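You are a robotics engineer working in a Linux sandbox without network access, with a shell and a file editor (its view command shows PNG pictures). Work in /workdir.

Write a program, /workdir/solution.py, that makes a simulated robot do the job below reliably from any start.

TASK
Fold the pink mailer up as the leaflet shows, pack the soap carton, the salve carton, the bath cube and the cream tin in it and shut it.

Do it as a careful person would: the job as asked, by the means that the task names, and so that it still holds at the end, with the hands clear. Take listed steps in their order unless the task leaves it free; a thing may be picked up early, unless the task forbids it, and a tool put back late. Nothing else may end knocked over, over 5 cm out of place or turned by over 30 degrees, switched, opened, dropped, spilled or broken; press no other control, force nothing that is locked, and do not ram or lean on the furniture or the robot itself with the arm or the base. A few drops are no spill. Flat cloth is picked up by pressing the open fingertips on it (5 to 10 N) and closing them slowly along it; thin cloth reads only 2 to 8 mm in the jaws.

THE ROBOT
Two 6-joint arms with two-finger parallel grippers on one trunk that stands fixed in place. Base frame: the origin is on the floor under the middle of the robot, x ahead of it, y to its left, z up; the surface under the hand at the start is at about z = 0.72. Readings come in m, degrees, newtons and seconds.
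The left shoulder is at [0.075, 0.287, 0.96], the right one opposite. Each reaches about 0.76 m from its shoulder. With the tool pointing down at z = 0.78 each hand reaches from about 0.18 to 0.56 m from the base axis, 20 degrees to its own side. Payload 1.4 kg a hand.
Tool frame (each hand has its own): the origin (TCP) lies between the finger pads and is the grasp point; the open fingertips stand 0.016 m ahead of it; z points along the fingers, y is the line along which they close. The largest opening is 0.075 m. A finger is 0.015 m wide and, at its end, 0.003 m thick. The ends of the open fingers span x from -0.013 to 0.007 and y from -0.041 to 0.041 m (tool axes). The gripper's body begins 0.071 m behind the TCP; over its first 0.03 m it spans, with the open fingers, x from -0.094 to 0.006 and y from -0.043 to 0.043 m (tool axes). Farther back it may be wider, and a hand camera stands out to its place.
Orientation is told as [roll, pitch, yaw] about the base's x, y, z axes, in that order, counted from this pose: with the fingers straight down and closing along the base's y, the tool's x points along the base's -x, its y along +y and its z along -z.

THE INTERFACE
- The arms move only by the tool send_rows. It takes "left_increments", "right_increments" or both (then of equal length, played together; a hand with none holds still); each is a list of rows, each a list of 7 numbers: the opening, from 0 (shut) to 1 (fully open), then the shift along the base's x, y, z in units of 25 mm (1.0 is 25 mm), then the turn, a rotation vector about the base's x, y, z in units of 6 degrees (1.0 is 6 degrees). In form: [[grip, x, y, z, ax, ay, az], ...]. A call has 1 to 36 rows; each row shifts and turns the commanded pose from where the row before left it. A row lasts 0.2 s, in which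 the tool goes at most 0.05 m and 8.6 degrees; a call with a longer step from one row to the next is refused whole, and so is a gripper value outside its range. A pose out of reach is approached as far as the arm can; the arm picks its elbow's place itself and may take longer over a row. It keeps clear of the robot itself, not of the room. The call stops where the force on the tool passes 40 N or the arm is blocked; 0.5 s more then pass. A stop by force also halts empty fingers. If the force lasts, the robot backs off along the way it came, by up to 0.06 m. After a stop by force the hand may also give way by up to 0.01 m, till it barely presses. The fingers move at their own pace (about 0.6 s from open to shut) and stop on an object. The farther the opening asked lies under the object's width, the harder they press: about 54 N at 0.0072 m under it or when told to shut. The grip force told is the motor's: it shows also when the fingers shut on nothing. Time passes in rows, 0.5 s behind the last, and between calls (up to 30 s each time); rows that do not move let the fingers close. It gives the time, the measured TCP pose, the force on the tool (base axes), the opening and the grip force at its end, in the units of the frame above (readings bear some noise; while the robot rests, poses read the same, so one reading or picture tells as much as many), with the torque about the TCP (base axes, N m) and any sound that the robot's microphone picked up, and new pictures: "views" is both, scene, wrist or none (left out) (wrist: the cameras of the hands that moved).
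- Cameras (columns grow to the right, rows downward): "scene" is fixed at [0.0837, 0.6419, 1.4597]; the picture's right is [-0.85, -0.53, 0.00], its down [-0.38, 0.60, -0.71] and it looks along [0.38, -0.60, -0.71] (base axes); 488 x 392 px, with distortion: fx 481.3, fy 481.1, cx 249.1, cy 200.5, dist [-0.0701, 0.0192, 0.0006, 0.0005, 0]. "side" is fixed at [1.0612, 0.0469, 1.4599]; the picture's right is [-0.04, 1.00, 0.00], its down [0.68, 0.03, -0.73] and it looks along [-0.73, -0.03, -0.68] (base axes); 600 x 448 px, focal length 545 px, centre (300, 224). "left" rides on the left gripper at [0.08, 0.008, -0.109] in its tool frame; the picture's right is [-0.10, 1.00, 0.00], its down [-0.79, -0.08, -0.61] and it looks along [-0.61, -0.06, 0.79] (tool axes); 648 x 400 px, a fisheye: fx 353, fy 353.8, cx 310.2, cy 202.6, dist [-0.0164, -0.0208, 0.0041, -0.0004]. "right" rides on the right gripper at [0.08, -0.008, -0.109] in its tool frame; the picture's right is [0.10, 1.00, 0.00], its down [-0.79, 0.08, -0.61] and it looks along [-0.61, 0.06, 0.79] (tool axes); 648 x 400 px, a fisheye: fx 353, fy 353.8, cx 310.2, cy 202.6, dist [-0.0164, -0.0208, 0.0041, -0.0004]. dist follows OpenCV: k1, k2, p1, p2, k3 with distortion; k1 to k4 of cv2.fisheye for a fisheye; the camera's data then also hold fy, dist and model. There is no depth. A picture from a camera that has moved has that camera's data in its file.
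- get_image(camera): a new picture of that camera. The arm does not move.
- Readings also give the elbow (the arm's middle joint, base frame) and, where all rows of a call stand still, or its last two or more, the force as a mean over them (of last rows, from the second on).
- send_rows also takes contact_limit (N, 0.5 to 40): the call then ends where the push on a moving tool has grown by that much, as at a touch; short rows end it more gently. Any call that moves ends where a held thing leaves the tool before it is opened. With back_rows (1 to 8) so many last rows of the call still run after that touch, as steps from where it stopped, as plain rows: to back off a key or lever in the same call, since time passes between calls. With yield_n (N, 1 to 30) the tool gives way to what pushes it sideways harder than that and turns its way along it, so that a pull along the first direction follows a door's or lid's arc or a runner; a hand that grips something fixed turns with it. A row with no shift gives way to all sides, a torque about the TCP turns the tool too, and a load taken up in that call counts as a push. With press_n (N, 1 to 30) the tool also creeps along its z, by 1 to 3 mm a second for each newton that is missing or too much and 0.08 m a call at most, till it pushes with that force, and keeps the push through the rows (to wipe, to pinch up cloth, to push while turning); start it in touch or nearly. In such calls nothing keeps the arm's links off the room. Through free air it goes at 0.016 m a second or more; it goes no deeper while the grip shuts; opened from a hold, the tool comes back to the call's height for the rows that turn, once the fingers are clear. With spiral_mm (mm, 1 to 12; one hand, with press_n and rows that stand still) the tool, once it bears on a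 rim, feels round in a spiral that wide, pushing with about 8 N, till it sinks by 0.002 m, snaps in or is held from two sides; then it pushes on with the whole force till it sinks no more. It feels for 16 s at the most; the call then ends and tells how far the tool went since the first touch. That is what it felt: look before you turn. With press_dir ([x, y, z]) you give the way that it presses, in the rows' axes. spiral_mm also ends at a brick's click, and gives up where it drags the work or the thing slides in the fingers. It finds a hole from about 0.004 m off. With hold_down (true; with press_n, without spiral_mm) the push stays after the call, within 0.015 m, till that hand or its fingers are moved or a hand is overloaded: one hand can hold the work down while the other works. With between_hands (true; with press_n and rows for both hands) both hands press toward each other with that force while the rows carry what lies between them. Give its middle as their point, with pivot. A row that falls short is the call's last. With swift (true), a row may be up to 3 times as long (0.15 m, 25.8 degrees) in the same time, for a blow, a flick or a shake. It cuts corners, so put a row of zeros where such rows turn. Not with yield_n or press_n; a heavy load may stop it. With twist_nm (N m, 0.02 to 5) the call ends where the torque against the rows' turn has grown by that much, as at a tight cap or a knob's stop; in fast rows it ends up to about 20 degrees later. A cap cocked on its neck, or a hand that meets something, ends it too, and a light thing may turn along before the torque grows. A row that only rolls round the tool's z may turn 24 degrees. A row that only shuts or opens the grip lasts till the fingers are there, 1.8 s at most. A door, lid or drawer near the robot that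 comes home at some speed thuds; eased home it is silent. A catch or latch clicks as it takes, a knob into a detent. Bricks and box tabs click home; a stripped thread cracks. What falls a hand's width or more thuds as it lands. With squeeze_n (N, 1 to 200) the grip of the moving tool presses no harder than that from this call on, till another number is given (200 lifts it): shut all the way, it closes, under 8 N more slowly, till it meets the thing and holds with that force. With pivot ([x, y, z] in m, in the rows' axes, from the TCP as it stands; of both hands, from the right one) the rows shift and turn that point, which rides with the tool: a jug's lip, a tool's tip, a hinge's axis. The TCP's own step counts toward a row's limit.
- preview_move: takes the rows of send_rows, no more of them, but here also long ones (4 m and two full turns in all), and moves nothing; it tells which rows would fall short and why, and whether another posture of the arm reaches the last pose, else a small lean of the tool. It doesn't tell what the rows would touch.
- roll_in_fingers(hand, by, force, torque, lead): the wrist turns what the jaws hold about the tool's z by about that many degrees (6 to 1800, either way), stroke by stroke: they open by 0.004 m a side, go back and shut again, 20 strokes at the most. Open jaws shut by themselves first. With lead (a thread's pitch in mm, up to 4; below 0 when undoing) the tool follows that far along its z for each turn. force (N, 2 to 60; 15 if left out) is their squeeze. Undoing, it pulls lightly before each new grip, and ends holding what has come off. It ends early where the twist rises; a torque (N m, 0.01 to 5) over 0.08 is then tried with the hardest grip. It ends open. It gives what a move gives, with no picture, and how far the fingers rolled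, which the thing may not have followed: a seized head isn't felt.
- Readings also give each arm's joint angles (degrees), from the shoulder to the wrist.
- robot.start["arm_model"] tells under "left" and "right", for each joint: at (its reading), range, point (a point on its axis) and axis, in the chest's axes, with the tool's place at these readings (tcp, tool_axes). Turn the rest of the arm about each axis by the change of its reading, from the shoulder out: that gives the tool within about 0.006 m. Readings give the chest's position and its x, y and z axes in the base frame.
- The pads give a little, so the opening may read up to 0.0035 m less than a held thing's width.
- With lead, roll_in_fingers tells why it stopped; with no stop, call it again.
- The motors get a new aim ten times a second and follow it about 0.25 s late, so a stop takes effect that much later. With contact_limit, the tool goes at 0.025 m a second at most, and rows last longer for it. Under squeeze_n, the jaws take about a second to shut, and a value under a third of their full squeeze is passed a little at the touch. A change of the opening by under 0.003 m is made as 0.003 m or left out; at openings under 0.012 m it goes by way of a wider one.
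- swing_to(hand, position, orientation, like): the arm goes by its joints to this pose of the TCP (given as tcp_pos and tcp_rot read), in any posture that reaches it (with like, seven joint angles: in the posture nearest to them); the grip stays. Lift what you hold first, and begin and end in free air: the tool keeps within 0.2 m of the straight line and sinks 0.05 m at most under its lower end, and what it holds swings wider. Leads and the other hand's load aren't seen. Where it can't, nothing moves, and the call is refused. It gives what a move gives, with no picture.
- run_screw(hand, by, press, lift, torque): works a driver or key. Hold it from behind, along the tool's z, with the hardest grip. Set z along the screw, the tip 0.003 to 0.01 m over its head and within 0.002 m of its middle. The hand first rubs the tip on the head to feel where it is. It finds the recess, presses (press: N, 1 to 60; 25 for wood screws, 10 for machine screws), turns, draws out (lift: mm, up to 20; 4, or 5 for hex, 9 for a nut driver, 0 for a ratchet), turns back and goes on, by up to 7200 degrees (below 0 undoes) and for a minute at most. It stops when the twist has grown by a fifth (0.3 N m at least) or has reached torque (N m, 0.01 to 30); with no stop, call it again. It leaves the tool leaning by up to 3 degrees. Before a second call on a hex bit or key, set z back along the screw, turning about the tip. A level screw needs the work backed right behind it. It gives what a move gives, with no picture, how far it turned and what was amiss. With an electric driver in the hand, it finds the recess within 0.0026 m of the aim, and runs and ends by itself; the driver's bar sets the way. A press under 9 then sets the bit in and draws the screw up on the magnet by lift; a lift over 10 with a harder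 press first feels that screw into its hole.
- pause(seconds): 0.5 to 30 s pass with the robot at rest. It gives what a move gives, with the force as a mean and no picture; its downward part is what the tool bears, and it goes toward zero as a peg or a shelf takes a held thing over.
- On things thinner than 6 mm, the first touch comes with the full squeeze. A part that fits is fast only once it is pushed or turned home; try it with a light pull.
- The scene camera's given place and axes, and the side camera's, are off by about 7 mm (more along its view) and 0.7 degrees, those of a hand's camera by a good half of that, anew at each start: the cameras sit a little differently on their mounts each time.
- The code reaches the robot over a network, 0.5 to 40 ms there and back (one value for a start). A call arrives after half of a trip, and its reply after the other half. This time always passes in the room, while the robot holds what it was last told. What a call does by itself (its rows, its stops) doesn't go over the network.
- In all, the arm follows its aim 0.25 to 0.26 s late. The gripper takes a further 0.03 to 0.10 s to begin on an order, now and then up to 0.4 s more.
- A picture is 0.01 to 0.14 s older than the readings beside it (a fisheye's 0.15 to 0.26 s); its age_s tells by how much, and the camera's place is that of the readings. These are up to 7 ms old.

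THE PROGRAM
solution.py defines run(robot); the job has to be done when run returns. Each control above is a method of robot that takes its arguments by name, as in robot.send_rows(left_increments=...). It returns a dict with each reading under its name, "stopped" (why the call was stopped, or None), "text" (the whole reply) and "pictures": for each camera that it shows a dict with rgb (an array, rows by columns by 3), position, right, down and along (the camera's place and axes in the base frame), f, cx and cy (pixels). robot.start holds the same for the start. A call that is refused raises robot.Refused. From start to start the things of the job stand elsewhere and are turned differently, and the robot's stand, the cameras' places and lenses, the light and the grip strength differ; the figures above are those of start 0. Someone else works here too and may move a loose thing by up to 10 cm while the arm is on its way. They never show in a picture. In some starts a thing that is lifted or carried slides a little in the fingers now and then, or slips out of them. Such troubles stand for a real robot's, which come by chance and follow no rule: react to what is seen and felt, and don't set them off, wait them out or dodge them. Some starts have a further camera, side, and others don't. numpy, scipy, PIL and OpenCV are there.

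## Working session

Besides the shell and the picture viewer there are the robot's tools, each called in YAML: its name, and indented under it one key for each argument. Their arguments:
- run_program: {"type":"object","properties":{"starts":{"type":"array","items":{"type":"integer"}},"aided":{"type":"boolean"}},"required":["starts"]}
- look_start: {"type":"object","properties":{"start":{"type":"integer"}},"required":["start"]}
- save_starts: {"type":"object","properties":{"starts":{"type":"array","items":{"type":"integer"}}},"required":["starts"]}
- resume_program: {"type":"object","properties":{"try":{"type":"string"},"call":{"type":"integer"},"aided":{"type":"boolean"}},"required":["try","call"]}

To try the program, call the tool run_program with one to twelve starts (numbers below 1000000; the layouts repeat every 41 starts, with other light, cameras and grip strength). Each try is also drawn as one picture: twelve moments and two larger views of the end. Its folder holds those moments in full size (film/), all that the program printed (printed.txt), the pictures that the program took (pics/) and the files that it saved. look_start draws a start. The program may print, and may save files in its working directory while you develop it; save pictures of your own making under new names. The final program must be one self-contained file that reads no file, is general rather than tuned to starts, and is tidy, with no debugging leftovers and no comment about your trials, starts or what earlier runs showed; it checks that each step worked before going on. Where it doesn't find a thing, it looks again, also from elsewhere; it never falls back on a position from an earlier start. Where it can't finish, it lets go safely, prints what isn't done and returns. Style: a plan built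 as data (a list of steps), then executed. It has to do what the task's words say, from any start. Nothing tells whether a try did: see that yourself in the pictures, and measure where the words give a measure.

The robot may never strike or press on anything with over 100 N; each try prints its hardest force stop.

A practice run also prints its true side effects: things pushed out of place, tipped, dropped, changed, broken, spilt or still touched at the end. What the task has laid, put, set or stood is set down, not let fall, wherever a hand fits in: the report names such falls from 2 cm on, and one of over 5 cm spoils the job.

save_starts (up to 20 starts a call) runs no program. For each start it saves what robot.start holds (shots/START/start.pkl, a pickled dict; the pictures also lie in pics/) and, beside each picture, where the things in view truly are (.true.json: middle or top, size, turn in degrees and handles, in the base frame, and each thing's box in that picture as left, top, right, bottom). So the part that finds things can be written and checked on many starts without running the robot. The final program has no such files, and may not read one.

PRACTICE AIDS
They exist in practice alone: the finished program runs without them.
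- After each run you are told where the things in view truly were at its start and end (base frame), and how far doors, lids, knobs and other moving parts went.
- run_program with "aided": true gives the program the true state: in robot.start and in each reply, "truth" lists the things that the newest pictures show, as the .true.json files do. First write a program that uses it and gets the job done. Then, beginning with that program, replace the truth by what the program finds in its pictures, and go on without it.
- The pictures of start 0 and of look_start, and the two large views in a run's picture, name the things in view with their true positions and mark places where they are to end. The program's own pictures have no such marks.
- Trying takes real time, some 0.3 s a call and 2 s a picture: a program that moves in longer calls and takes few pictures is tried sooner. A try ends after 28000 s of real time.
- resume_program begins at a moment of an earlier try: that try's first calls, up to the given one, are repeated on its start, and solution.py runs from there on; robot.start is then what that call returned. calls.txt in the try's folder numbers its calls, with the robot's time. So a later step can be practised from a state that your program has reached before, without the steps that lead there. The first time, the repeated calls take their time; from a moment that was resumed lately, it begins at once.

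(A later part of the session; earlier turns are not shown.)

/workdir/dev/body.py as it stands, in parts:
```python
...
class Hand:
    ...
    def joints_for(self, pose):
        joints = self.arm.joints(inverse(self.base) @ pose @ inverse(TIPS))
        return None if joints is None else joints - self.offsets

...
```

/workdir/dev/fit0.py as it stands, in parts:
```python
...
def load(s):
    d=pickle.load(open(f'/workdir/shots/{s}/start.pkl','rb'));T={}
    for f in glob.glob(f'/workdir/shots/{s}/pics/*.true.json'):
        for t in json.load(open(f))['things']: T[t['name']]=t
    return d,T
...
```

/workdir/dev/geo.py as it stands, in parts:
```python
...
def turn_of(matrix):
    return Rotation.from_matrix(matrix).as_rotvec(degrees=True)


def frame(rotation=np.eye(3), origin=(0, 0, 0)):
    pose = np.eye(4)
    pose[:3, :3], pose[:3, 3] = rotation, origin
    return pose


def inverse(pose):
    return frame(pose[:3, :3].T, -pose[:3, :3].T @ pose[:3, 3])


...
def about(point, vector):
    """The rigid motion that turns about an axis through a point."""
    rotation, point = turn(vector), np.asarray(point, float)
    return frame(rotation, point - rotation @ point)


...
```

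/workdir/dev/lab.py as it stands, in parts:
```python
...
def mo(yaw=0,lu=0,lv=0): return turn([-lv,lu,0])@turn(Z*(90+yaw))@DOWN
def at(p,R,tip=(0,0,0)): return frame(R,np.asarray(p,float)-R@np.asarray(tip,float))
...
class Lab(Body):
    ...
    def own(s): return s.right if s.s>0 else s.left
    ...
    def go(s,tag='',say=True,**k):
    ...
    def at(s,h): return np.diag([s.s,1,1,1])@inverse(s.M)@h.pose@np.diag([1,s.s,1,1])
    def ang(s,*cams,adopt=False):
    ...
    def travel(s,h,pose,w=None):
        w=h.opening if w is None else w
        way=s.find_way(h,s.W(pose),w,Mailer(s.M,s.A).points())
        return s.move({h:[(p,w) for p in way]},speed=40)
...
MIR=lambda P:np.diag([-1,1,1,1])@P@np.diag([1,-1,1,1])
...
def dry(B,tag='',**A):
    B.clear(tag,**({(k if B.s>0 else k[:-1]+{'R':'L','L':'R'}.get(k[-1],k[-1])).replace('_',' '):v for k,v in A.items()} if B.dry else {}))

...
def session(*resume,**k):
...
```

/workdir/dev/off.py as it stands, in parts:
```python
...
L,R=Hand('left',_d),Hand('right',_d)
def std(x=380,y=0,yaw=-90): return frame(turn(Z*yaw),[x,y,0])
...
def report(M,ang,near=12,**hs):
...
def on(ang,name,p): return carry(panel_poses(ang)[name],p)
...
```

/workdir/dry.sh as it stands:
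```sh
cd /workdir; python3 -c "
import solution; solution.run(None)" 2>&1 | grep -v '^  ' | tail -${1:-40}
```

```bash
cd /workdir; cat dev/model.py dev/kin.py dev/off.py dev/fit0.py dev/cal0.py dev/cal1.py
```

```text
from geo import *

# ---------------------------------------------------------------- the mailer
# Its frame: the origin is on the table under the middle of the bottom, x points
# to its right side, y to its back, z up.

CARD = 2.7


def mirrored(half):
    return half + [(-x, y) for x, y in reversed(half) if x]


def arc(x, y, radius, begin, end, count=5):
    return [(x + radius * math.cos(a), y + radius * math.sin(a)) for a in np.radians(np.linspace(begin, end, count))]


def die_cut():
    """Panels as name: (parent, point of the crease, its axis, outline in the flat blank)."""
    panels = {
        'bottom': (None, (0, 0), Z, mirrored([(98.3, -54), (98.3, 54)])),
        'front': ('bottom', (0, -54), -X, mirrored(arc(0, -112, 11, 90, 0) + [(95, -112), (95, -54)])),
        'back': ('bottom', (0, 54), X, mirrored([(95, 54), (95, 111.7)])),
        'lid': ('back', (0, 111.7), X, mirrored([(87, 111.7), (87, 216.2)])),
        'tuck': ('lid', (0, 216.2), X, mirrored([(82, 216.2)] + arc(64, 249.3, 18, 0, 90))),
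    }
    ear = [(95, 57), (145, 57), (145, 96), (120, 110), (95, 110)]
    wing = [(87, 115), (103, 119), (118, 131), (130, 147.5), (136, 161), (136, 192), (87, 211)]
    inner = [(163, 51), (219.7, 50), (219.7, 39), (222.3, 37), (222.3, 20), (219.7, 18)]
    inner += [(x, -y) for x, y in reversed(inner)]
    for side, s in (('R', 1), ('L', -1)):
        def own(points, sy=1):
            return [(s * x, sy * y) for x, y in points]
        panels.update({
            'front ear' + side: ('front', (s * 95, 0), -s * Y, own(ear, -1)),
            'back ear' + side: ('back', (s * 95, 0), -s * Y, own(ear)),
            'outer' + side: ('bottom', (s * 98.3, 0), -s * Y, own([(98.3, -55.3), (156.3, -55.3), (156.3, 55.3), (98.3, 55.3)])),
            'top' + side: ('outer' + side, (s * 156.3, 0), -s * Y, own([(156.3, -51), (163, -51), (163, 51), (156.3, 51)])),
            'inner' + side: ('top' + side, (s * 163, 0), -s * Y, own(inner)),
            'wing' + side: ('lid', (s * 87, 0), -s * Y, own(wing)),
        })
    return panels


PANELS = die_cut()
NAMES = list(PANELS)


def panel_poses(angles):
    """The motion of each panel out of the flat blank, in the mailer's frame."""
    poses = {'bottom': np.eye(4)}
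    for name, (parent, point, axis, _) in PANELS.items():
        if parent:
            poses[name] = poses[parent] @ about((*point, CARD / 2), axis * angles.get(name, 0.0))
    return poses


def rims(step=5.0):
    """Points along the rims of both faces of each panel: place, direction, panel, and the faces' loops."""
    places, directions, owners, loops = [], [], [], []
    for index, (_, _, _, outline) in enumerate(PANELS.values()):
        corners = np.array(outline, float)
        ring, along = [], []
        for a, b in zip(corners, np.roll(corners, -1, 0)):
            count = max(1, round(np.linalg.norm(b - a) / step))
            for share in (np.arange(count) + 0.5) / count:
                ring.append(a + share * (b - a))
                along.append(unit(b - a))
        for height in (0.0, CARD):
            places += [(*p, height) for p in ring]
            directions += [(*d, 0.0) for d in along]
            owners += [index] * len(ring)
        dense = np.concatenate([np.linspace(a, b, max(1, round(np.linalg.norm(b - a) / 12)), endpoint=False)
                                for a, b in zip(corners, np.roll(corners, -1, 0))])
        loops += [(index, np.c_[dense, np.full(len(dense), height)]) for height in (0.0, CARD / 2, CARD)]
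    return np.array(places), np.array(directions), np.array(owners), loops


RIM, RIM_ALONG, RIM_OWNER, FACES = rims()


def inside(outline, points):
    corners = np.array(outline, np.float32)
    return np.array([cv2.pointPolygonTest(corners, (float(x), float(y)), False) > 0 for x, y in points])


def cloud(index, step=7.0):
    """Points that cover a panel's middle plane."""
    outline = np.array(PANELS[NAMES[index]][3])
    grid = np.stack(np.meshgrid(*(np.arange(a, b, step) for a, b in zip(outline.min(0) + 3, outline.max(0)))), -1)
    grid = grid.reshape(-1, 2)
    flat = np.concatenate([grid[inside(outline, grid)], RIM[(RIM_OWNER == index) & (RIM[:, 2] == 0), :2]])
    return np.c_[flat, np.full(len(flat), CARD / 2)]


CLOUDS = {name: cloud(index) for index, name in enumerate(NAMES)}


class Mailer:
    """Where the mailer is thought to be, and how far its creases are bent."""

    def __init__(self, pose, angles=None):
        self.pose, self.angles = pose, dict.fromkeys(NAMES[1:], 0.0) | (angles or {})

    def points(self):
        poses = panel_poses(self.angles)
        return np.concatenate([carry(self.pose @ poses[name], CLOUDS[name]) for name in NAMES])
from geo import *

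# ---------------------------------------------------------------- the arms


class Arm:
    """Kinematics of one arm, from the model that the robot gives."""

    def __init__(self, model, chest):
        moving = [i for i, (low, high) in enumerate(model['range']) if high > low]
        self.moving = moving
        self.limits = np.array(model['range'], float)[moving]
        self.axes = unit(np.array(model['axis'], float)[moving])
        self.points = 1000 * (np.array(model['point'], float)[moving] + chest)
        self.home = np.array(model['at'], float)[moving]
        u, _, vt = np.linalg.svd(np.array(model['tool_axes'], float).T)
        self.tool = frame(u @ vt, 1000 * (np.array(model['tcp'], float) + chest))
        base, shoulder, elbow, wrist, yoke, flange = self.points
        centre = flange + self.axes[5] * ((yoke - flange) @ self.axes[5])
        self.centre = carry(inverse(self.tool), centre)
        self.lengths = [np.linalg.norm(b - a) for a, b in ((shoulder, elbow), (elbow, wrist), (wrist, centre))]
        self.offset = np.linalg.norm((shoulder - base)[:2])
        self.zero = np.zeros(6)
        self.zero = self.home - self.joints(self.tool)

    def chain(self, joints):
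        """The tool's pose, and each joint's point and axis."""
        motion, points, axes = np.eye(4), [], []
        for point, axis, angle in zip(self.points, self.axes, joints - self.home):
            points.append(carry(motion, point))
            axes.append(motion[:3, :3] @ axis)
            motion = motion @ about(point, axis * angle)
        return motion @ self.tool, np.array(points), np.array(axes)

    def joints(self, pose):
        """Joint angles for a tool pose; None where the arm is too short."""
        upper, fore, link = self.lengths
        centre = carry(pose, self.centre) - [*self.points[0, :2], self.points[1, 2]]
        heading = math.atan2(centre[1], centre[0])
        out = np.array([math.cos(heading), math.sin(heading), 0.0])
        across = np.array([-out[1], out[0], 0.0])
        along = pose[:3, 2]
        pitch = math.atan2(along @ out, along[2]) % (2 * math.pi)
        r = centre @ out - self.offset - link * math.sin(pitch)
        h = centre[2] - link * math.cos(pitch)
        cosine = (r * r + h * h - upper ** 2 - fore ** 2) / (2 * upper * fore)
        if abs(cosine) > 1:
            return None
        bend = math.acos(cosine)
        lift = math.atan2(r, h) - math.atan2(fore * math.sin(bend), upper + fore * math.cos(bend))
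        hinge = out * math.cos(pitch) - Z * math.sin(pitch)
        side = self.axes[0, 2]
        angles = [side * heading, lift, bend, pitch - lift - bend, -side * math.asin(along @ across),
                  side * math.atan2(-pose[:3, 1] @ hinge, pose[:3, 0] @ hinge)]
        return np.degrees(angles) + self.zero

    def margin(self, joints):
        """How many degrees the joints keep from their limits, and the elbow from being straight."""
        if joints is None:
            return -90.0
        return min(*(joints - self.limits[:, 0]), *(self.limits[:, 1] - joints), joints[2] - self.zero[2] - 8)


def tool_pose(reading, hand):
    rotation = Rotation.from_euler('xyz', reading[hand + '_tcp_rot'], degrees=True).as_matrix()
    return frame(rotation @ DOWN, 1000 * np.array(reading[hand + '_tcp_pos']))
# offline design helpers
from lab import *
_d=pickle.load(open('/workdir/shots/37/start.pkl','rb'))
L,R=Hand('left',_d),Hand('right',_d)
def std(x=380,y=0,yaw=-90): return frame(turn(Z*yaw),[x,y,0])
def panel_gaps(balls,ang,skip=()):
    """balls in the mailer frame -> least distance to each panel"""
    P=panel_poses(ang);o={}
    for n,(_,_,_,ol) in PANELS.items():
        if n in skip: continue
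        q=carry(inverse(P[n]),balls[:,:3]);a=np.array(ol,float);b=np.roll(a,-1,0);e=b-a
        t=np.clip(((q[:,None,:2]-a)*e).sum(-1)/((e*e).sum(-1)+1e-9),0,1);d=np.linalg.norm(q[:,None,:2]-a-t[...,None]*e,axis=-1).min(1)
        ins=(((a[:,1]>q[:,1:2])!=(b[:,1]>q[:,1:2]))&(q[:,:1]<a[:,0]+(q[:,1:2]-a[:,1])*e[:,0]/(e[:,1]+1e-12))).sum(1)%2==1
        o[n]=(np.hypot(np.where(ins,0,d),q[:,2]-1.5)-1.5-balls[:,3]).min()
    return o
def report(M,ang,near=12,**hs):
    sh={};out=[]
    for n,(T,w) in hs.items():
        h={'left':L,'right':R}[n];m=h.margin(M@T)
        if m<-50: out.append(f'{n[0]} unreachable');continue
        s=h.shape(M@T,w);sh[n]=s;b=np.c_[carry(inverse(M),s[:,:3]),s[:,3]]
        out.append(f"{n[0]} m{m:.0f} z{(s[:,2]-s[:,3])[40:].min():.0f} bar{trunk_gap(s):.0f} "+' '.join(f'{p}:{g:.0f}' for p,g in panel_gaps(b,ang).items() if g<near))
    if len(sh)==2: out.append(f'hands {gap(*sh.values()):.0f}')
    return ' | '.join(out)
_dense={n:cloud(i,4.0) for i,n in enumerate(NAMES)}
def tree(ang,skip=()):
    P=panel_poses(ang);return cKDTree(np.concatenate([carry(P[n],_dense[n]) for n in NAMES if n not in skip]))
def score(h,M,T,w,t,tip=(0,0,0),other=None,free=14):
    """least slack (mm) of a hand pose T (mailer frame); near the touching tip less room is asked"""
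    m=h.margin(M@T)
    if m<4: return m-30,'reach'
    s=h.shape(M@T,w);b=carry(inverse(M),s[:,:3]);d=np.linalg.norm(b-carry(T,tip),axis=1);k=d>free
    scale=np.clip(d[k]/80,.25,1)
    o={'card':((t.query(b[k])[0]-1.5-s[k,3])/scale).min(),'table':((s[k,2]-s[k,3])/scale).min(),'trunk':trunk_gap(s)+8,'joint':m+4}
    if other is not None: o['arm']=gap(s,other)
    n=min(o,key=o.get);return o[n],n
def search(h,M,keys,yaws=range(-120,121,15),lus=range(-50,61,10),lvs=range(-60,31,10),top=6,other=None,extra=None):
    """keys: (point, opening, tip, angles, skip)"""
    ts=[tree(k[3],k[4] if len(k)>4 else ()) for k in keys];res=[];floor=-5
    for y in yaws:
        best=(floor,None)
        for lu in lus:
            for lv in lvs:
                O=mo(y,lu,lv);v=(99,'',0)
                for i,(k,t) in enumerate(zip(keys,ts)):
                    v=min(v,(*score(h,M,at(k[0],O,k[2]),k[1],t,k[2],other),i))
                    if v[0]<=best[0]: break
                if v[0]>best[0]: best=(v[0],f'mo({y},{lu},{lv}) {v[0]:.0f} {v[1]}@{v[2]}')
        if best[1]: res.append(best)
    print('; '.join(r[1] for r in sorted(res,reverse=True)[:top]))
def on(ang,name,p): return carry(panel_poses(ang)[name],p)
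def crank_pose(wall,phi,om,sg,l=24,r=42):
    s=1 if wall=='back' else -1;n=wall+' earR'
    return panel_poses({wall:phi,n:om})[n]@at([95+l,s*(54+r),1.35],turn(Z*s*sg)@mo(0,90,0))
def crank_plan(M,wall,sg,t=None,l=24,r=42):
    phis=(0,15,30,45,60,75,90,105,120,140);oms=np.arange(-40,81,10);V=np.full((len(phis),len(oms)),-50.)
    for i,phi in enumerate(phis):
        for j,om in enumerate(oms):
            if phi>95 and om>0 or phi==0 and om<50: continue
            T=M@crank_pose(wall,phi,om,sg,l,r);m=R.margin(T)
            if m>0:
                s=R.shape(T,2);m=min(m,(s[:,2]-s[:,3])[40:].min(),trunk_gap(s))
                if t is not None: m=min(m,(t.query(carry(inverse(M),s[:,:3]))[0]-s[:,3]).min())
            V[i,j]=m
    S=np.minimum(V,30);best=[(S[0,j],S[0,j],[j]) for j in range(len(oms))]
    for i in range(1,len(phis)):
        best=[max(((min(b[0],S[i,j]),b[1]+S[i,j]-(j-k)**2,b[2]+[j]) for k,b in enumerate(best) if abs(j-k)<=3),key=lambda z:z[:2]) for j in range(len(oms))]
    b=max(best,key=lambda z:z[:2]);return b[0],' '.join(f'{p}:{oms[j]}({V[i,j]:.0f})' for i,(p,j) in enumerate(zip(phis,b[2])))
from model import *
import pickle,glob,json
def load(s):
    d=pickle.load(open(f'/workdir/shots/{s}/start.pkl','rb'));T={}
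    for f in glob.glob(f'/workdir/shots/{s}/pics/*.true.json'):
        for t in json.load(open(f))['things']: T[t['name']]=t
    return d,T
def mframe(T):
    m=T['pink mailer'];return frame(turn(Z*m['yaw']),[m['centre'][0]*1000,m['centre'][1]*1000,720])
def redness(rgb):
    f=rgb.astype(np.float32)
    return (f[...,0]-f[...,1])/(f[...,0]+f[...,1]+10)
def rect(p,C,ur=(-250,250),vr=(-140,290),z=CARD,res=0.5,img=None):
    U,V=np.meshgrid(np.arange(ur[0],ur[1],res),np.arange(vr[1],vr[0],-res))
    return sample(p['rgb'] if img is None else img,project(p,C,np.stack([U,V,0*U+z],-1)))
def silhouette(p,C,poses):
    m=np.zeros(p['rgb'].shape[:2],np.uint8)
    for i,l in FACES:
        cv2.fillPoly(m,[np.round(project(p,C,carry(poses[NAMES[i]],l))*16).astype(np.int32)],255,shift=4)
    return m
def fit_flat(p,C,reaches=(40,30,20,12,8,5,4,4)):
    poses=panel_poses({});f=p['rgb'].astype(np.float32)
    red=redness(p['rgb']);diff=f[...,0]-f[...,1];val=f.max(-1)
    for reach in reaches:
        m=silhouette(p,C,poses)
        q=project(p,C,RIM);t=unit(project(p,C,RIM+RIM_ALONG)-q);n=np.c_[t[:,1],-t[:,0]]
        a=sample(m,(q+1.5*n)[None],128)[0];b=sample(m,(q-1.5*n)[None],128)[0]
        n[a>b]*=-1
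        far=sample(m,(q+4*n)[None],128)[0]
        ok=(np.minimum(a,b)<60)&(np.maximum(a,b)>200)&(far<30)
        half=np.array([ (project(p,C,RIM*[1,1,0]+[0,0,CARD]-RIM*[0,0,1])-q)[i]@n[i] for i in range(0)])
        other=project(p,C,RIM*[1,1,-1]+[0,0,CARD]); ok&=((other-q)*n).sum(1)<=0
        idx=np.where(ok)[0];q=q[idx];n=n[idx]
        s=np.arange(-reach-3,reach+3.1,.5)
        pts=q[:,None]+s[None,:,None]*n[:,None]
        D=sample(diff,pts,np.nan);V=sample(val,pts,np.nan);Rr=sample(red,pts,np.nan)
        g=D[:,4:-8]-D[:,8:-4]
        good=(Rr[:,:-12]>.09)&(Rr[:,12:]<.04)&(V[:,12:]>70)&(V[:,:-12]>100)
        g=np.where(good,g,0);g=np.nan_to_num(g)
        j=(g/(1+(s[6:-6]/reach)**2)).argmax(1);r=np.arange(len(j));k=g[r,j]>15
        w=np.clip(j[:,None]+np.arange(-3,4),0,g.shape[1]-1);gw=np.maximum(g[r[:,None],w]-.5*g[r,j][:,None],0)
        off=(gw*s[6:-6][w]).sum(1)/(gw.sum(1)+1e-9)
        idx=idx[k];n=n[k];tgt=q[k]+off[k,None]*n
        if len(idx)<30: return C,0,9
        for it in range(3):
            res=lambda x:((project(p,nudge(x)@C,RIM[idx])-tgt)*n).sum(1)
            r0=res(np.zeros(6));J=np.array([(res(e*.01)-r0)/.01 for e in np.eye(6)]).T
            W=1/(1+(r0/(reach/5))**2)
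            H=J.T@(J*W[:,None])+np.diag([1e-3]*3+[.05]*3)*reach
            C=nudge(-np.linalg.solve(H,J.T@(W*r0)))@C
    return C,len(idx),float(np.median(abs(r0)))
if __name__=='__main__':
    acc=0;cnt=0
    for s in range(40):
        d,T=load(s);M=mframe(T)
        for c in ['left','right']:
            p=d['pictures'][c];C0=inverse(M)@camera_pose(p);C,n,e=fit_flat(p,C0)
            E=inverse(C0)@C
            if s<12: print(s,c,n,round(e,2),(M[:3,:3]@(C[:3,3]-C0[:3,3])).round(1),turn_of(M[:3,:3]@C[:3,:3]@C0[:3,:3].T@M[:3,:3].T).round(1))
            if n>150 and e<.6:
                im=rect(p,C,res=.3).astype(np.float32);w=cv2.erode((im.max(-1)>75).astype(np.uint8),np.ones((15,15)))[...,None]
                acc=acc+im*w;cnt=cnt+w.astype(int)
    im=(acc/np.maximum(cnt,1)).astype(np.uint8)[...,::-1].copy()
    np.save('/tmp/avg.npy',im)
    im=im[:,im.shape[1]//2-100:].copy()
    for n,(_,_,_,o) in PANELS.items():
        o=np.array(o);cv2.polylines(im,[np.round(np.c_[(o[:,0]+30)/.3,(290-o[:,1])/.3]).astype(np.int32)],True,(255,0,0),1)
    cv2.imwrite('/tmp/a.png',im)
from rig import *
from fit0 import *
from scipy.optimize import least_squares
import sys,os
np.set_printoptions(precision=2,suppress=True,linewidth=170)
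def data(run):
    if os.path.exists(run+'/fits.pkl'): return pickle.load(open(run+'/fits.pkl','rb'))
    L=pickle.load(open(run+'/log.pkl','rb'));M=mframe({t['name']:t for t in L[0]['truth']});D=[]
    for i,r in enumerate(L):
        for h,p in r['pictures'].items():
            if h in H and i:
                C0=inverse(M)@camera_pose(p);C,n,e=fit_flat(p,C0,(50,40,30,20,12,8,5,4,4))
                D.append(dict(h=h,T=tool_pose(r,h),q=np.array(r[h+'_joint angles']),qp=np.array(L[i-1][h+'_joint angles']),C0=camera_pose(p),C=M@C,n=n,e=e,cmd=r.get('cmd'),F=r[h+'_contact_force']))
    o=(L[0]['arm_model'],M,D);pickle.dump(o,open(run+'/fits.pkl','wb'));return o
def grav(A,q):
    T,P,ax=A.chain(q)
    ms=[(1,(P[1]+P[2])/2,1.47),(2,(P[2]+P[3])/2,.98),(3,P[3]*.5+.5*carry(T,A.centre),.47),(4,carry(T,A.centre),.4),(5,carry(T,[-44,0,-95]),.55),(5,carry(T,[60,0,-110]),.08)]
    return np.array([sum(ax[j]@np.cross((p-P[j])/1000,[0,0,-9.81*m]) for k,p,m in ms if k>=j) for j in range(6)])
if __name__=='__main__':
  for run in sys.argv[1:]:
    am,M,D=data(run)
    for h in H:
        A=Arm(am[h],np.array([0,0,.96]));d=[x for x in D if x['h']==h and x['e']<.45 and x['n']>110]
        print(run,h,len(d))
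        mount=inverse(d[0]['T'])@d[0]['C0']
        for x in d:
            x['j']=A.joints(x['T']);x['g']=grav(A,x['j']);x['s']=np.sign(x['j']-x['qp'][A.moving])
        def res(p,mode):
            o=[]
            for x in d:
                q=x['j']+p[:6]+(mode>0)*p[15:21]*x['g']+(mode>1)*p[21:27]*x['s']+(mode>2)*p[27:33]*np.tanh(x['g']/.1)
                T=A.chain(q)[0];Tt=M@nudge([p[12],p[13],0,0,0,p[14]])@inverse(M)@x['C']@inverse(mount@nudge(p[6:12]))
                o+=[*(Tt[:3,3]-T[:3,3]),*(3*turn_of(Tt[:3,:3]@T[:3,:3].T))]
            return np.r_[o,p[:6]*.2,p[6:9]*.25,p[9:12]*2,p[12:15]*2,p[15:]*.3]
        for mode in range(4):
            s=least_squares(res,np.zeros(33),args=(mode,),loss='soft_l1');r=s.fun[:6*len(d)].reshape(-1,6)
            print(mode,np.sqrt((r**2).mean(0))/[1,1,1,3,3,3],'off',s.x[:6],'cam',s.x[6:12],s.x[12:15]);
            if mode>1:print('    ',s.x[15:21],s.x[21:27],s.x[27:])
from cal0 import *
out={}
for run in sys.argv[1:]:
    am,M,D=data(run)
    for h in H:
        A=Arm(am[h],np.array([0,0,.96]));d=[x for x in D if x['h']==h and x['e']<.45 and x['n']>110]
        mount=inverse(d[0]['T'])@d[0]['C0']
        for x in d:
            x['j']=A.joints(x['T']);x['g']=grav(A,x['j']);x['s']=np.sign(x['j']-x['qp'][A.moving])
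        def res(p,mode):
            o=[]
            for x in d:
                q=x['j']+p[:6]*[0,1,1,1,1,1]+(mode>0)*p[18:24]*x['g']+(mode>1)*p[24:30]*x['s']
                B=frame(origin=A.points[0]);T=B@nudge(p[12:18])@inverse(B)@A.chain(q)[0];Tt=x['C']@inverse(mount@nudge(p[6:12]))
                o+=[*(Tt[:3,3]-T[:3,3]),*(3*turn_of(Tt[:3,:3]@T[:3,:3].T))]
            return np.r_[o,p[:6]*.3,p[6:9]*.3,p[9:12]*2,p[12:15]*.15,p[15:18]*.5,p[18:24]*[1,5,5,1,1,1],p[24:]*2]
        print(run,h)
        for mode in (0,2):
            s=least_squares(res,np.zeros(30),args=(mode,),loss='soft_l1');r=s.fun[:6*len(d)].reshape(-1,6)
            print(mode,np.sqrt((r**2).mean(0))/[1,1,1,3,3,3],'off',s.x[1:6],'cam',s.x[6:12],s.x[12:18]);
            if mode>1:print('    ',s.x[18:24],s.x[24:])
            if mode==0: out[run[-2:],h]=s.x[:18]
        print('   track err by joint rms',np.sqrt(np.mean([(x['j']-A.joints(x['cmd']))**2 for x in d],0)),'xyz',np.sqrt(np.mean([(x['T']-x['cmd'])[:3,3]**2 for x in d],0)),np.mean([(x['T']-x['cmd'])[:3,3] for x in d],0))
pickle.dump(out,open('cal.pkl','wb'))
```

resume_program:
  try: "074_start37"
  call: 215
  aided: true

```text
start 37: the program ran to its end; ended at 512 s after 16 calls; force stops 0; side effects: none; picture: runs/075_start37/film.png
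truly, at the start (base frame, m): pink mailer middle [0.366, -0.018, 0.721], turned -85.0 degrees; soap carton middle [0.311, 0.261, 0.73], turned -88.0 degrees; pink mailer inside top [0.37, -0.017, 0.723], turned -85.0 degrees; salve carton middle [0.319, -0.34, 0.73], turned -75.0 degrees; bath cube middle [0.396, 0.298, 0.731], turned -88.0 degrees; cream tin middle [0.391, -0.326, 0.729], turned -92.0 degrees; pink mailer left outer wall middle [0.354, 0.109, 0.721], turned to -0.0 degrees (shut 90.0, open 0.0); pink mailer left wall top middle [0.351, 0.141, 0.721], turned to 0.0 degrees (shut 90.0, open 0.0); pink mailer left front ear middle [0.274, 0.092, 0.721], turned to -0.0 degrees (shut 90.0, open 0.0); pink mailer right inner wall middle [0.384, -0.209, 0.721], turned to 0.0 degrees (shut 90.0, open 0.0); pink mailer right wall top middle [0.381, -0.177, 0.721], turned to 0.0 degrees (shut 90.0, open 0.0); pink mailer left inner wall middle [0.348, 0.173, 0.721], turned to 0.0 degrees (shut 90.0, open 0.0); pink mailer right front ear middle [0.296, -0.144, 0.721], turned to -0.0 degrees (shut 90.0, open 0.0); pink mailer right outer wall middle [0.378, -0.145, 0.721], turned to -0.0 degrees (shut 90.0, open 0.0); pink mailer left back ear middle [0.436, 0.108, 0.721], turned to 0.0 degrees (shut 90.0, open 0.0); pink mailer front wall middle [0.284, -0.026, 0.721], turned to 0.0 degrees (shut 90.0, open 0.0)
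truly, at the end (base frame, m): pink mailer middle [0.399, -0.003, 0.721], turned -86.0 degrees; soap carton middle [0.397, 0.04, 0.733], turned 4.0 degrees; pink mailer inside top [0.403, -0.002, 0.723], turned -86.0 degrees; salve carton middle [0.319, -0.34, 0.73], turned -75.0 degrees; bath cube middle [0.389, 0.31, 0.738], turned -78.0 degrees; cream tin middle [0.391, -0.326, 0.729], turned -92.0 degrees; pink mailer right wall top middle [0.407, -0.098, 0.779], turned to 91.9 degrees (shut 90.0, open 0.0); pink mailer right lid wing middle [0.464, -0.106, 0.833], turned to 0.0 degrees (shut 90.0, open 0.0); pink mailer right outer wall middle [0.407, -0.101, 0.751], turned to 89.5 degrees (shut 90.0, open 0.0); pink mailer right inner wall middle [0.406, -0.094, 0.751], turned to 87.4 degrees (shut 90.0, open 0.0); pink mailer left lid wing middle [0.447, 0.109, 0.833], turned to 0.0 degrees (shut 90.0, open 0.0); pink mailer left wall top middle [0.392, 0.092, 0.78], turned to 87.5 degrees (shut 90.0, open 0.0); pink mailer left outer wall middle [0.392, 0.095, 0.751], turned to 89.5 degrees (shut 90.0, open 0.0); pink mailer left inner wall middle [0.392, 0.088, 0.751], turned to 91.8 degrees (shut 90.0, open 0.0); pink mailer front wall middle [0.345, -0.007, 0.75], turned to 89.3 degrees (shut 90.0, open 0.0); pink mailer lid middle [0.455, 0.002, 0.832], turned to -0.8 degrees (shut 90.0, open 0.0)
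truly, parts that move: pink mailer left outer wall turns from 90 (shut) to 0 (open) degrees: -0 at the start, -0 to 90.1 on the way, 89.5 at the end; pink mailer left wall top turns from 90 (shut) to 0 (open) degrees: 0 at the start, -0.5 to 98.1 on the way, 87.5 at the end; pink mailer left front ear turns from 90 (shut) to 0 (open) degrees: -0 at the start, -0 to 89.6 on the way, 89.5 at the end; pink mailer right inner wall turns from 90 (shut) to 0 (open) degrees: 0 at the start, 0 to 99.1 on the way, 87.4 at the end; pink mailer right wall top turns from 90 (shut) to 0 (open) degrees: 0 at the start, 0 to 94.1 on the way, 91.9 at the end; pink mailer left inner wall turns from 90 (shut) to 0 (open) degrees: 0 at the start, 0 to 110.8 on the way, 91.8 at the end; pink mailer right front ear turns from 90 (shut) to 0 (open) degrees: -0 at the start, -0 to 89.9 on the way, 89.5 at the end; pink mailer right outer wall turns from 90 (shut) to 0 (open) degrees: -0 at the start, -0 to 90.4 on the way, 89.5 at the end
220 soap carton left 26 41.9 10.5 [-4.1 -0.6 -2.8]
223 [-1.5 -2.3 -2.8]
    226 at [0. 0.] 0 z0.721 t0 {'lid': -0.8}
    soap carton [-43.   1.  13.] 4.0 0
    salve carton [ 330.6 -103.3   10. ] -75.0 0
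    bath cube [-300.5   18.    11. ] -88.0 0
    cream tin [321.7 -30.5   9. ] -92.0 0
230 bath cube left 25 35.7 5.2 [-2.9  0.5 -3.6]
TROUBLE 231 a move was stopped: stopped in row 6 (left hand): the held thing left the tool; the commanded pose is now the measured one
real 51 sim 511.7
```

View /workdir/runs/075_start37/film.png

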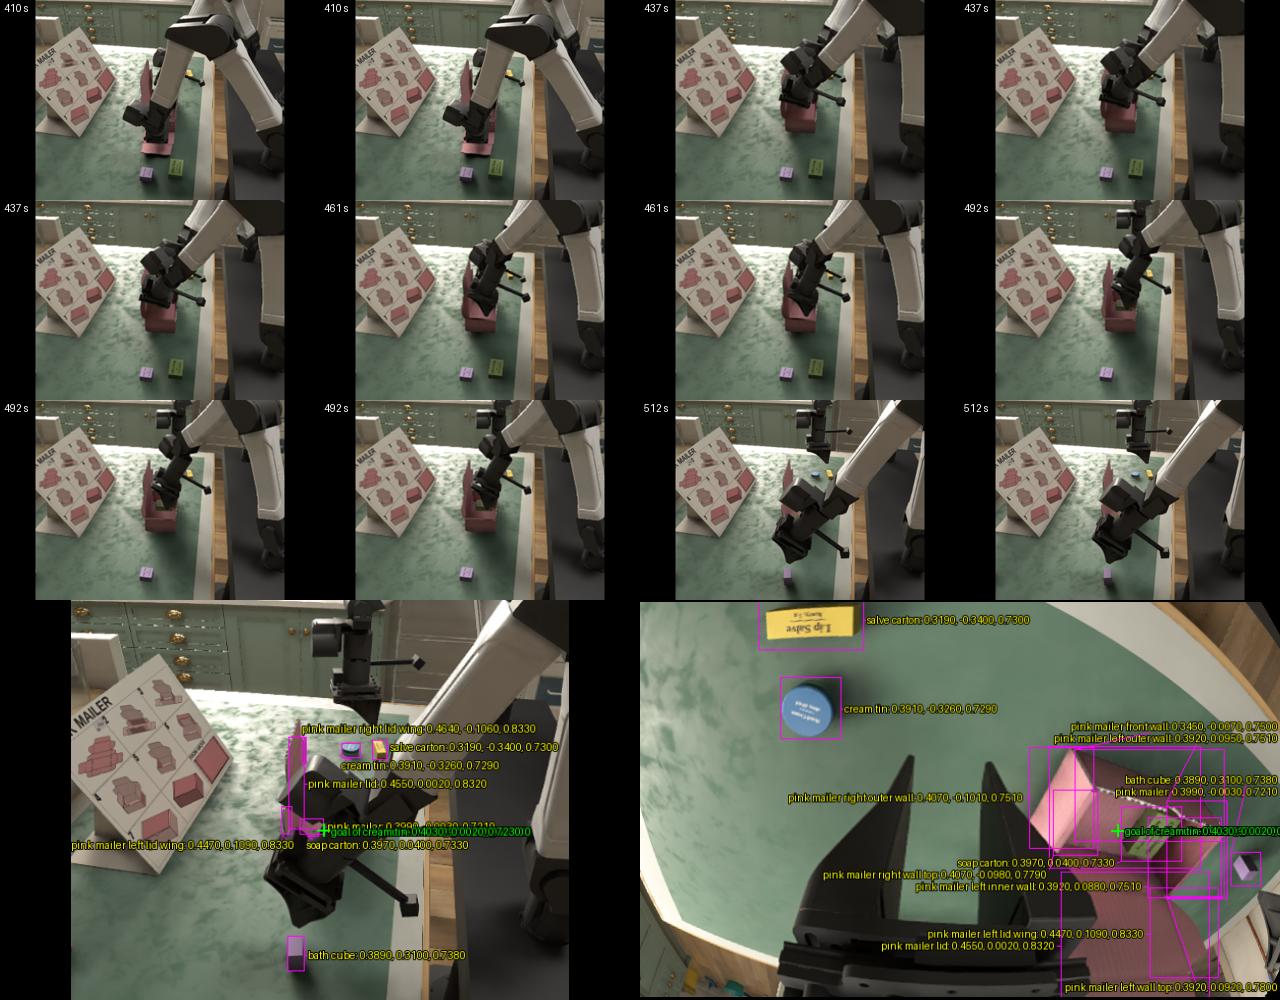

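```bash
cd /workdir; tail -20 runs/075_start37/calls.txt | cut -c1-300; ls runs/075_start37/film runs/075_start37/pics; python3 -c "
import pickle
L=pickle.load(open('runs/075_start37/log.pkl','rb'))
for r in L[-3:]: print(r['text'][:1500]);print()
"
```

```text
212 467.8 s send_rows
213 467.8 s get_image
214 467.8 s get_image
215 467.9 s get_image
216 470.2 s send_rows
217 473.7 s send_rows
218 477.8 s send_rows
219 479.7 s send_rows
220 482.7 s send_rows
221 484.4 s send_rows
222 491.7 s send_rows
223 494.7 s send_rows
224 495.9 s send_rows
225 498.0 s send_rows
226 498.1 s get_image
227 501.8 s send_rows
228 505.1 s send_rows
229 507.1 s send_rows
230 510.0 s send_rows
231 511.7 s send_rows
runs/075_start37/film:
00_410s.png
01_410s.png
02_437s.png
03_437s.png
04_437s.png
05_461s.png
06_461s.png
07_492s.png
08_492s.png
09_492s.png
10_512s.png
11_512s.png

runs/075_start37/pics:
273_right.json
273_right.png
285_left.json
285_left.pngTraceback (most recent call last):
  File "<string>", line 3, in <module>
    L=pickle.load(open('runs/075_start37/log.pkl','rb'))
ModuleNotFoundError: No module named 'body'
```

```bash
cd /workdir/dev; cat > /tmp/t.py <<'E'
from off import *
print(R.arm.limits.T)
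M=std(399,-3,-86)
A=dict(front=89,back=90,**{k+s:90 for k in('outer','top','inner','front ear','back ear') for s in 'RL'})
# wing sweep: front finger tip
for yaw in (-90,90):
  for lu in (40,50,60,70):
    O=mo(yaw,lu,0);w=42;s=np.sign(O[1,1]);tip=(0,-s*w/2,0)
    print(yaw,lu)
    for u,v,a in ((125,64,0),(122,40,22),(106,21,60),(87,16,90),(55,16,128)):
        print('   ',report(M,A|dict(wingR=a),right=(at([u,v,127],O,tip),w)))
for yaw in (-90,90):
  for lam,lv in ((0,0),(0,15),(0,30),(30,0),(65,-35)):
    c=on(A|dict(lid=lam),'lid',[15,200,12]);O=mo(yaw,0,lv)
    print(yaw,lam,lv,report(M,A|dict(lid=lam,tuck=115,wingR=90,wingL=90),right=(at(c,O),34)))
E
python3 - < /tmp/t.py
```

```text
[[-148.  -88.    2.  -88.    2. -118.]
 [ 173.  118.  175.   88.  178.  118.]]
-90 40
    r m28 z119 bar61 wingR:4
    r m28 z119 bar61 wingR:-1
    r m25 z119 bar61 wingR:-1
    r m21 z119 bar61 lid:3 wingR:-1
    r m16 z119 bar61 lid:3 tuck:3 wingR:0
-90 50
    r m32 z99 bar61 wingR:4
    r m32 z99 bar61 wingR:-1
    r m28 z99 bar61 wingR:-1
    r m24 z99 bar61 lid:3 wingR:-1
    r m17 z99 bar61 lid:3 tuck:3 wingR:-1
-90 60
    r m28 z80 bar61 wingR:4
    r m28 z80 bar61 wingR:-1
    r m28 z80 bar61 wingR:-1
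    r m26 z80 bar61 lid:3 wingR:-1
    r m17 z80 bar61 lid:3 tuck:9 wingR:-1
-90 70
    r m19 z62 bar61 wingR:4
    r m19 z62 bar61 wingR:-1
    r m18 z62 bar61 wingR:-1
    r m18 z62 bar61 lid:3 wingR:-1
    r m15 z62 bar61 lid:3 wingR:-1
90 40
    r m34 z141 bar61 wingR:4
    r m39 z141 bar61 wingR:-1
    r m43 z141 bar61 wingR:-1
    r m46 z141 bar61 lid:3 tuck:3 wingR:-1
    r m49 z141 bar61 lid:3 tuck:-1 wingR:-1
90 50
    r m35 z131 bar61 wingR:4
    r m36 z131 bar61 wingR:-1
    r m39 z131 bar61 wingR:-1
    r m39 z131 bar61 lid:3 tuck:6 wingR:-1
    r m40 z131 bar61 lid:3 tuck:-1 wingR:-0
90 60
    r m28 z103 bar61 wingR:4
    r m28 z103 bar61 wingR:-1
    r m28 z103 bar61 wingR:-1
    r m29 z103 bar61 lid:3 tuck:12 wingR:-1
    r m30 z103 bar61 lid:3 tuck:3 wingR:-1
90 70
    r m18 z74 bar61 wingR:4
    r m18 z74 bar61 wingR:-1
    r m18 z74 bar61 wingR:-1
    r m18 z74 bar61 lid:3 wingR:-1
    r m20 z74 bar61 lid:3 tuck:3 wingR:-1
-90 0 0 r m0 z172 bar61 lid:5 tuck:0
-90 0 15 r unreachable
-90 0 30 r unreachable
-90 30 0 r m-3 z155 bar61 lid:3 tuck:2
-90 65 -35 r m-10 z93 bar61 lid:3 tuck:2
90 0 0 r m2 z172 bar61 lid:5 tuck:0
90 0 15 r unreachable
90 0 30 r unreachable
90 30 0 r m18 z155 bar61 lid:3 tuck:2
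90 65 -35 r m61 z93 bar61 lid:3 tuck:2
```

```bash
cd /workdir/dev; cat >> lab.py <<'E'
def LID(lam): return about([0,54,59.05],X*lam)
def lid_hold(B,lam=15):
    """own hand pinches its flat wing and the lid, then tips the lid"""
    O=mo(90,62,0);B.travel(B.own,at([150,54,125],O),34);dry(B)
    B.go('in',own=[at([66,54,94],O)],speed=10);dry(B)
    B.go('shut',own=[(at([65,54,94],O),0)],wait=4,squeeze_n=40)
    B.go('tip',own=[LID(lam)@at([65,54,94],O)],speed=5);dry(B,lid=lam)
def lid_drop(B,lam=0):
    P=B.at(B.own) if not B.dry else np.diag([B.s,1,1,1])@inverse(B.M)@B.own.goal@np.diag([1,B.s,1,1])
    B.go('drop',own=[(P,34),P@frame(origin=[0,0,-25]),frame(origin=[70,0,15])@P@frame(origin=[0,0,-25])],speed=10,squeeze_n=200)
def crease_tuck(B,lam=15,u=20,yaw=90):
    w=42;O=mo(yaw,0,0);s=np.sign(O[1,1]);tip=lambda w:(0,-s*w/2,0);L=LID(lam)
    K=((38,8,0,0),(35,-14,22,0),(19,-33,60,0),(0,-38,90,0),(-24,-36,124,0))
    P=[L@at([u,54+b,163.5+a],mo(yaw,0,lv),tip(w)) for a,b,_,lv in K]
    B.travel(B.own,frame(origin=[0,0,22])@P[0],w)
    if B.dry:
        for p,k in zip(P,K): B.go(own=[p]);dry(B,k[2],tuck=k[2])
    else: B.go('sweep',own=P,speed=7,wait=1);B.ang('side')
    B.go('pinch',own=[(L@at([u,54-6,163.5-26],O),0)],speed=3,wait=4,squeeze_n=25);B.ang('side');dry(B,tuck=170)
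    B.go('off',own=[(L@at([u,54-28,163.5-16],O),70),L@at([u,54-28,163.5+20],O)],speed=6,squeeze_n=200);dry(B,tuck=97);B.ang('side')
def crease_wing(B,lam=5,z=134,lean=72):
    w=42;O=mo(-90,lean,0);s=np.sign(O[1,1]);tip=lambda w:(0,-s*w/2,0);L=LID(lam)
    K=((38,8,0),(35,-14,22),(19,-33,60),(0,-38,90),(-23,-36,124))
    P=[L@at([87+a,54+b,z],O,tip(w)) for a,b,_ in K]
    B.travel(B.own,frame(origin=[22,0,0])@P[0],w)
    if B.dry:
        for p,k in zip(P,K): B.go(own=[p]);dry(B,k[2],wingR=k[2])
    else: B.go('sweep',own=P,speed=7,wait=1);B.ang('side')
    B.go('pinch',own=[(L@at([63,54-3,z],O),0)],speed=3,wait=4,squeeze_n=40);B.ang('side');dry(B,wingR=175)
def wing_off(B,lam=5,z=134,lean=72):
    O=mo(-90,lean,0);L=LID(lam)
    B.go('off',own=[(L@at([70,54-28,z],O),70),L@at([125,54-28,z],O)],speed=6,squeeze_n=200);dry(B,wingR=97);B.ang('side')
E
cd ..; cat > solution.py <<'E'
import sys; sys.path.insert(0,'/workdir/dev')
from lab import *
@session(75,227)
def run(B):
    B.s=-1;lid_hold(B);B.ang('side')
    B.s=1;crease_tuck(B)
    B.go(oth=[LID(5)@MIR(at([65,54,94],mo(90,62,0)))],speed=5);dry(B,lid=5)
    crease_wing(B)
    B.s=-1;lid_drop(B);crease_wing(B);wing_off(B)
    B.s=1;wing_off(B)
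E
./dry.sh
```

```text
 l m27 z95 bar61  | r m37 z155 bar61  | hands 311 lead [4, 5]
 l m31 z64 bar61 tuck:5 wingL:5 | r m37 z155 bar61  | hands 236 lead [6, 5]
 l m36 z65 bar61 lid:-1 tuck:1 wingL:-0 | r m37 z155 bar61  | hands 235 lead [4, 5]
0 l m36 z65 bar61 lid:-1 tuck:1 wingL:-0 | r m20 z204 bar61 tuck:0 | hands 56 lead [4, 5]
22 l m36 z65 bar61 lid:-1 tuck:1 wingL:-0 | r m24 z204 bar61 tuck:-1 | hands 54 lead [4, 5]
60 l m36 z65 bar61 lid:-1 tuck:1 wingL:-0 | r m30 z192 bar61 tuck:-0 | hands 40 lead [4, 5]
90 l m36 z65 bar61 lid:-1 tuck:1 wingL:-0 | r m34 z172 bar61 lid:1 tuck:-1 | hands 24 lead [4, 7]
TROUBLE the arms would meet
TROUBLE 227 the arms would meet
```

```bash
cd /workdir; sed -i 's/def crease_tuck(B,lam=15,u=20,yaw=90)/def crease_tuck(B,lam=15,u=45,yaw=90)/' dev/lab.py; ./dry.sh
```

```text
 l m27 z95 bar61  | r m37 z155 bar61  | hands 311 lead [4, 5]
 l m31 z64 bar61 tuck:5 wingL:5 | r m37 z155 bar61  | hands 236 lead [6, 5]
 l m36 z65 bar61 lid:-1 tuck:1 wingL:-0 | r m37 z155 bar61  | hands 235 lead [4, 5]
0 l m36 z65 bar61 lid:-1 tuck:1 wingL:-0 | r m23 z204 bar61 tuck:0 | hands 68 lead [4, 5]
22 l m36 z65 bar61 lid:-1 tuck:1 wingL:-0 | r m27 z204 bar61 tuck:-1 | hands 66 lead [4, 5]
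60 l m36 z65 bar61 lid:-1 tuck:1 wingL:-0 | r m33 z192 bar61 tuck:-0 | hands 52 lead [4, 5]
90 l m36 z65 bar61 lid:-1 tuck:1 wingL:-0 | r m37 z172 bar61 lid:1 tuck:-1 | hands 39 lead [4, 7]
124 l m36 z65 bar61 lid:-1 tuck:-0 wingL:-0 | r m41 z150 bar61 lid:3 tuck:-0 | hands 32 lead [4, 7]
 l m36 z65 bar61 lid:-1 tuck:-1 wingL:-0 | r m40 z155 bar61 lid:-1 tuck:-1 | hands 33 lead [4, 5]
 l m36 z65 bar61 lid:-1 tuck:1 wingL:-0 | r m35 z185 bar61  | hands 54 lead [4, 7]
 l m33 z64 bar61 lid:-1 tuck:1 wingL:-0 | r m35 z185 bar61  | hands 46 lead [4, 7]
0 l m33 z64 bar61 lid:-1 tuck:1 wingL:-0 | r m16 z64 bar61 wingR:1 | hands 190 lead [4, 6]
22 l m33 z64 bar61 lid:-1 tuck:1 wingL:-0 | r m16 z62 bar61 wingR:-1 | hands 187 lead [4, 6]
60 l m33 z64 bar61 lid:-1 tuck:1 wingL:-0 | r m16 z60 bar61 wingR:-1 | hands 171 lead [4, 5]
90 l m33 z64 bar61 lid:-1 tuck:1 wingL:-0 | r m16 z60 bar61 lid:1 wingR:-1 | hands 153 lead [4, 6]
124 l m33 z64 bar61 lid:-1 tuck:1 wingL:-0 | r m17 z60 bar61 lid:3 tuck:10 wingR:-1 | hands 131 lead [4, 4]
 l m33 z64 bar61 lid:-1 tuck:1 wingL:-0 | r m17 z60 bar61 lid:-1 tuck:12 wingR:-1 | hands 130 lead [4, 6]
0 l m16 z64 bar61 wingL:1 | r m17 z60 bar61 lid:-1 tuck:12 wingR:-1 | hands 184 lead [4, 6]
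22 l m16 z62 bar61 wingL:-1 | r m17 z60 bar61 lid:-1 tuck:12 wingR:-1 | hands 181 lead [3, 6]
60 l m11 z60 bar61 wingL:-1 | r m17 z60 bar61 lid:-1 tuck:12 wingR:-1 | hands 166 lead [3, 6]
90 l m3 z60 bar61 lid:1 wingL:-1 | r m17 z60 bar61 lid:-1 tuck:12 wingR:-1 | hands 146 lead [3, 6]
TROUBLE the left hand cannot reach [427.  63. 132.]
TROUBLE 227 the left hand cannot reach [427.  63. 132.]
```

```bash
cd /workdir/dev; cat > /tmp/t.py <<'E'
from off import *
for M in (std(399,0,-90),std(399,0,-96),std(399,0,-84),std(380,0,-90),std(399,-40,-90),std(399,40,-90)):
  for lam in (0,5,12):
   for lean in (72,):
    print(M[:2,3],turn_of(M[:3,:3])[2].round(),lam,lean,*[R.joints_for(M@LID(lam)@at([u,v,134],mo(-90,lean,0))).round() for u,v in((125,83),(64,39))])
E
python3 - < /tmp/t.py
```

```text
[399.   0.] -90.0 0 72 [-2. 56. 89. 40. 18. 85.] [  7.  46. 113.  -1.  19. 113.]
[399.   0.] -90.0 5 72 [-2. 53. 94. 33. 18. 85.] [  8.  45. 117.  -8.  20. 113.]
[399.   0.] -90.0 12 72 [ -2.  50. 101.  22.  18.  85.] [  8.  44. 121. -18.  21. 112.]
[399.   0.] -96.0 0 72 [ -3.  48. 106.  16.  18. 101.] [  8.  43. 125. -23.  22. 128.]
[399.   0.] -96.0 5 72 [ -3.  46. 111.   8.  19. 101.] [  8.  42. 128. -30.  24. 127.]
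[399.   0.] -96.0 12 72 [ -3.  44. 116.  -2.  19. 100.] [  8.  43. 131. -39.  25. 125.]
[399.   0.] -84.0 0 72 [-0. 66. 69. 64. 19. 71.] [ 8. 51. 99. 25. 18. 96.]
[399.   0.] -84.0 5 72 [-0. 62. 75. 57. 18. 70.] [  8.  50. 103.  17.  18.  96.]
[399.   0.] -84.0 12 72 [-0. 58. 83. 47. 18. 69.] [  8.  48. 109.   6.  18.  96.]
[380.   0.] -90.0 0 72 [-2. 53. 96. 37. 18. 85.] [  8.  43. 119.  -5.  20. 114.]
[380.   0.] -90.0 5 72 [ -2.  50. 100.  29.  18.  85.] [  8.  43. 122. -12.  20. 114.]
[380.   0.] -90.0 12 72 [ -2.  47. 107.  19.  18.  85.] [  8.  43. 127. -23.  21. 113.]
[399. -40.] -90.0 0 72 [-7. 60. 80. 60. 19. 68.] [  1.  47. 108.  21.  18.  95.]
[399. -40.] -90.0 5 72 [-7. 58. 85. 53. 19. 67.] [  1.  46. 112.  13.  18.  95.]
[399. -40.] -90.0 12 72 [-7. 54. 92. 44. 18. 66.] [  2.  45. 117.   2.  18.  95.]
[399.  40.] -90.0 0 72 [  4.  53.  96.  19.  18. 102.] [ 13.  46. 115. -17.  22. 127.]
[399.  40.] -90.0 5 72 [  4.  51. 101.  12.  19. 102.] [ 14.  46. 118. -23.  23. 126.]
[399.  40.] -90.0 12 72 [  4.  48. 107.   2.  19. 102.] [ 14.  46. 122. -32.  25. 124.]
```

```bash
cd /workdir; sed -i 's/z=134,lean=72/z=101,lean=68/; s/O=mo(-90,lean,0)/O=mo(90,lean,0)/; s/mo(90,62,0)/mo(90,68,0)/' dev/lab.py;  sed -i 's/mo(90,62,0)/mo(90,68,0)/' solution.py; sed -i 's/at(\[150,54,125\],O)/at([155,54,112],O)/; s/K=((38,8,0),(35,-14,22),(19,-33,60),(0,-38,90),(-23,-36,124))/K=((34,8,0),(31,-13,22),(17,-30,60),(0,-35,90),(-22,-33,124))/' dev/lab.py; ./dry.sh | tail -22
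```

```text
0 l m30 z49 bar61 lid:-1 tuck:8 wingL:-1 | r m23 z204 bar61 tuck:0 | hands 77 lead [4, 5]
22 l m30 z49 bar61 lid:-1 tuck:8 wingL:-1 | r m27 z204 bar61 tuck:-1 | hands 74 lead [4, 5]
60 l m30 z49 bar61 lid:-1 tuck:8 wingL:-1 | r m33 z192 bar61 tuck:-0 | hands 62 lead [4, 5]
90 l m30 z49 bar61 lid:-1 tuck:8 wingL:-1 | r m37 z172 bar61 lid:1 tuck:-1 | hands 50 lead [4, 7]
124 l m30 z49 bar61 lid:-1 tuck:4 wingL:-1 | r m41 z150 bar61 lid:3 tuck:-0 | hands 44 lead [4, 7]
 l m30 z49 bar61 lid:-1 tuck:0 wingL:-1 | r m40 z155 bar61 lid:-1 tuck:-1 | hands 44 lead [4, 5]
 l m30 z49 bar61 lid:-1 tuck:8 wingL:-1 | r m35 z185 bar61  | hands 63 lead [4, 7]
 l m27 z48 bar61 lid:-1 tuck:8 wingL:-0 | r m35 z185 bar61  | hands 57 lead [4, 7]
0 l m27 z48 bar61 lid:-1 tuck:8 wingL:-0 | r m20 z57 bar61 wingR:-1 | hands 182 lead [4, 5]
22 l m27 z48 bar61 lid:-1 tuck:8 wingL:-0 | r m20 z55 bar61 wingR:-1 | hands 179 lead [4, 4]
60 l m27 z48 bar61 lid:-1 tuck:8 wingL:-0 | r m20 z54 bar61 wingR:-1 | hands 165 lead [4, 4]
90 l m27 z48 bar61 lid:-1 tuck:8 wingL:-0 | r m21 z53 bar61 lid:4 wingR:-1 | hands 148 lead [4, 4]
124 l m27 z48 bar61 lid:-1 tuck:8 wingL:-0 | r m22 z54 bar61 lid:6 tuck:5 wingR:-1 | hands 126 lead [4, 4]
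 l m27 z48 bar61 lid:-1 tuck:8 wingL:-0 | r m22 z54 bar61 lid:-1 tuck:3 wingR:-1 | hands 124 lead [4, 6]
0 l m22 z57 bar61 wingL:-1 | r m22 z54 bar61 lid:-1 tuck:3 wingR:-1 | hands 180 lead [4, 6]
22 l m22 z55 bar61 wingL:-1 | r m22 z54 bar61 lid:-1 tuck:3 wingR:-1 | hands 177 lead [3, 6]
60 l m23 z54 bar61 wingL:-1 | r m22 z54 bar61 lid:-1 tuck:3 wingR:-1 | hands 163 lead [3, 6]
90 l m25 z53 bar61 lid:4 wingL:-1 | r m22 z54 bar61 lid:-1 tuck:3 wingR:-1 | hands 146 lead [4, 6]
124 l m27 z54 bar61 lid:6 tuck:5 wingL:-1 | r m22 z54 bar61 lid:-1 tuck:3 wingR:-1 | hands 124 lead [5, 6]
 l m27 z54 bar61 lid:-1 tuck:3 wingL:-1 | r m22 z54 bar61 lid:-1 tuck:3 wingR:-1 | hands 122 lead [4, 6]
 l m22 z52 bar61  | r m22 z54 bar61 lid:-1 tuck:3 wingR:-1 | hands 184 lead [7, 6]
 l m22 z52 bar61  | r m20 z52 bar61  | hands 246 lead [7, 3]
```

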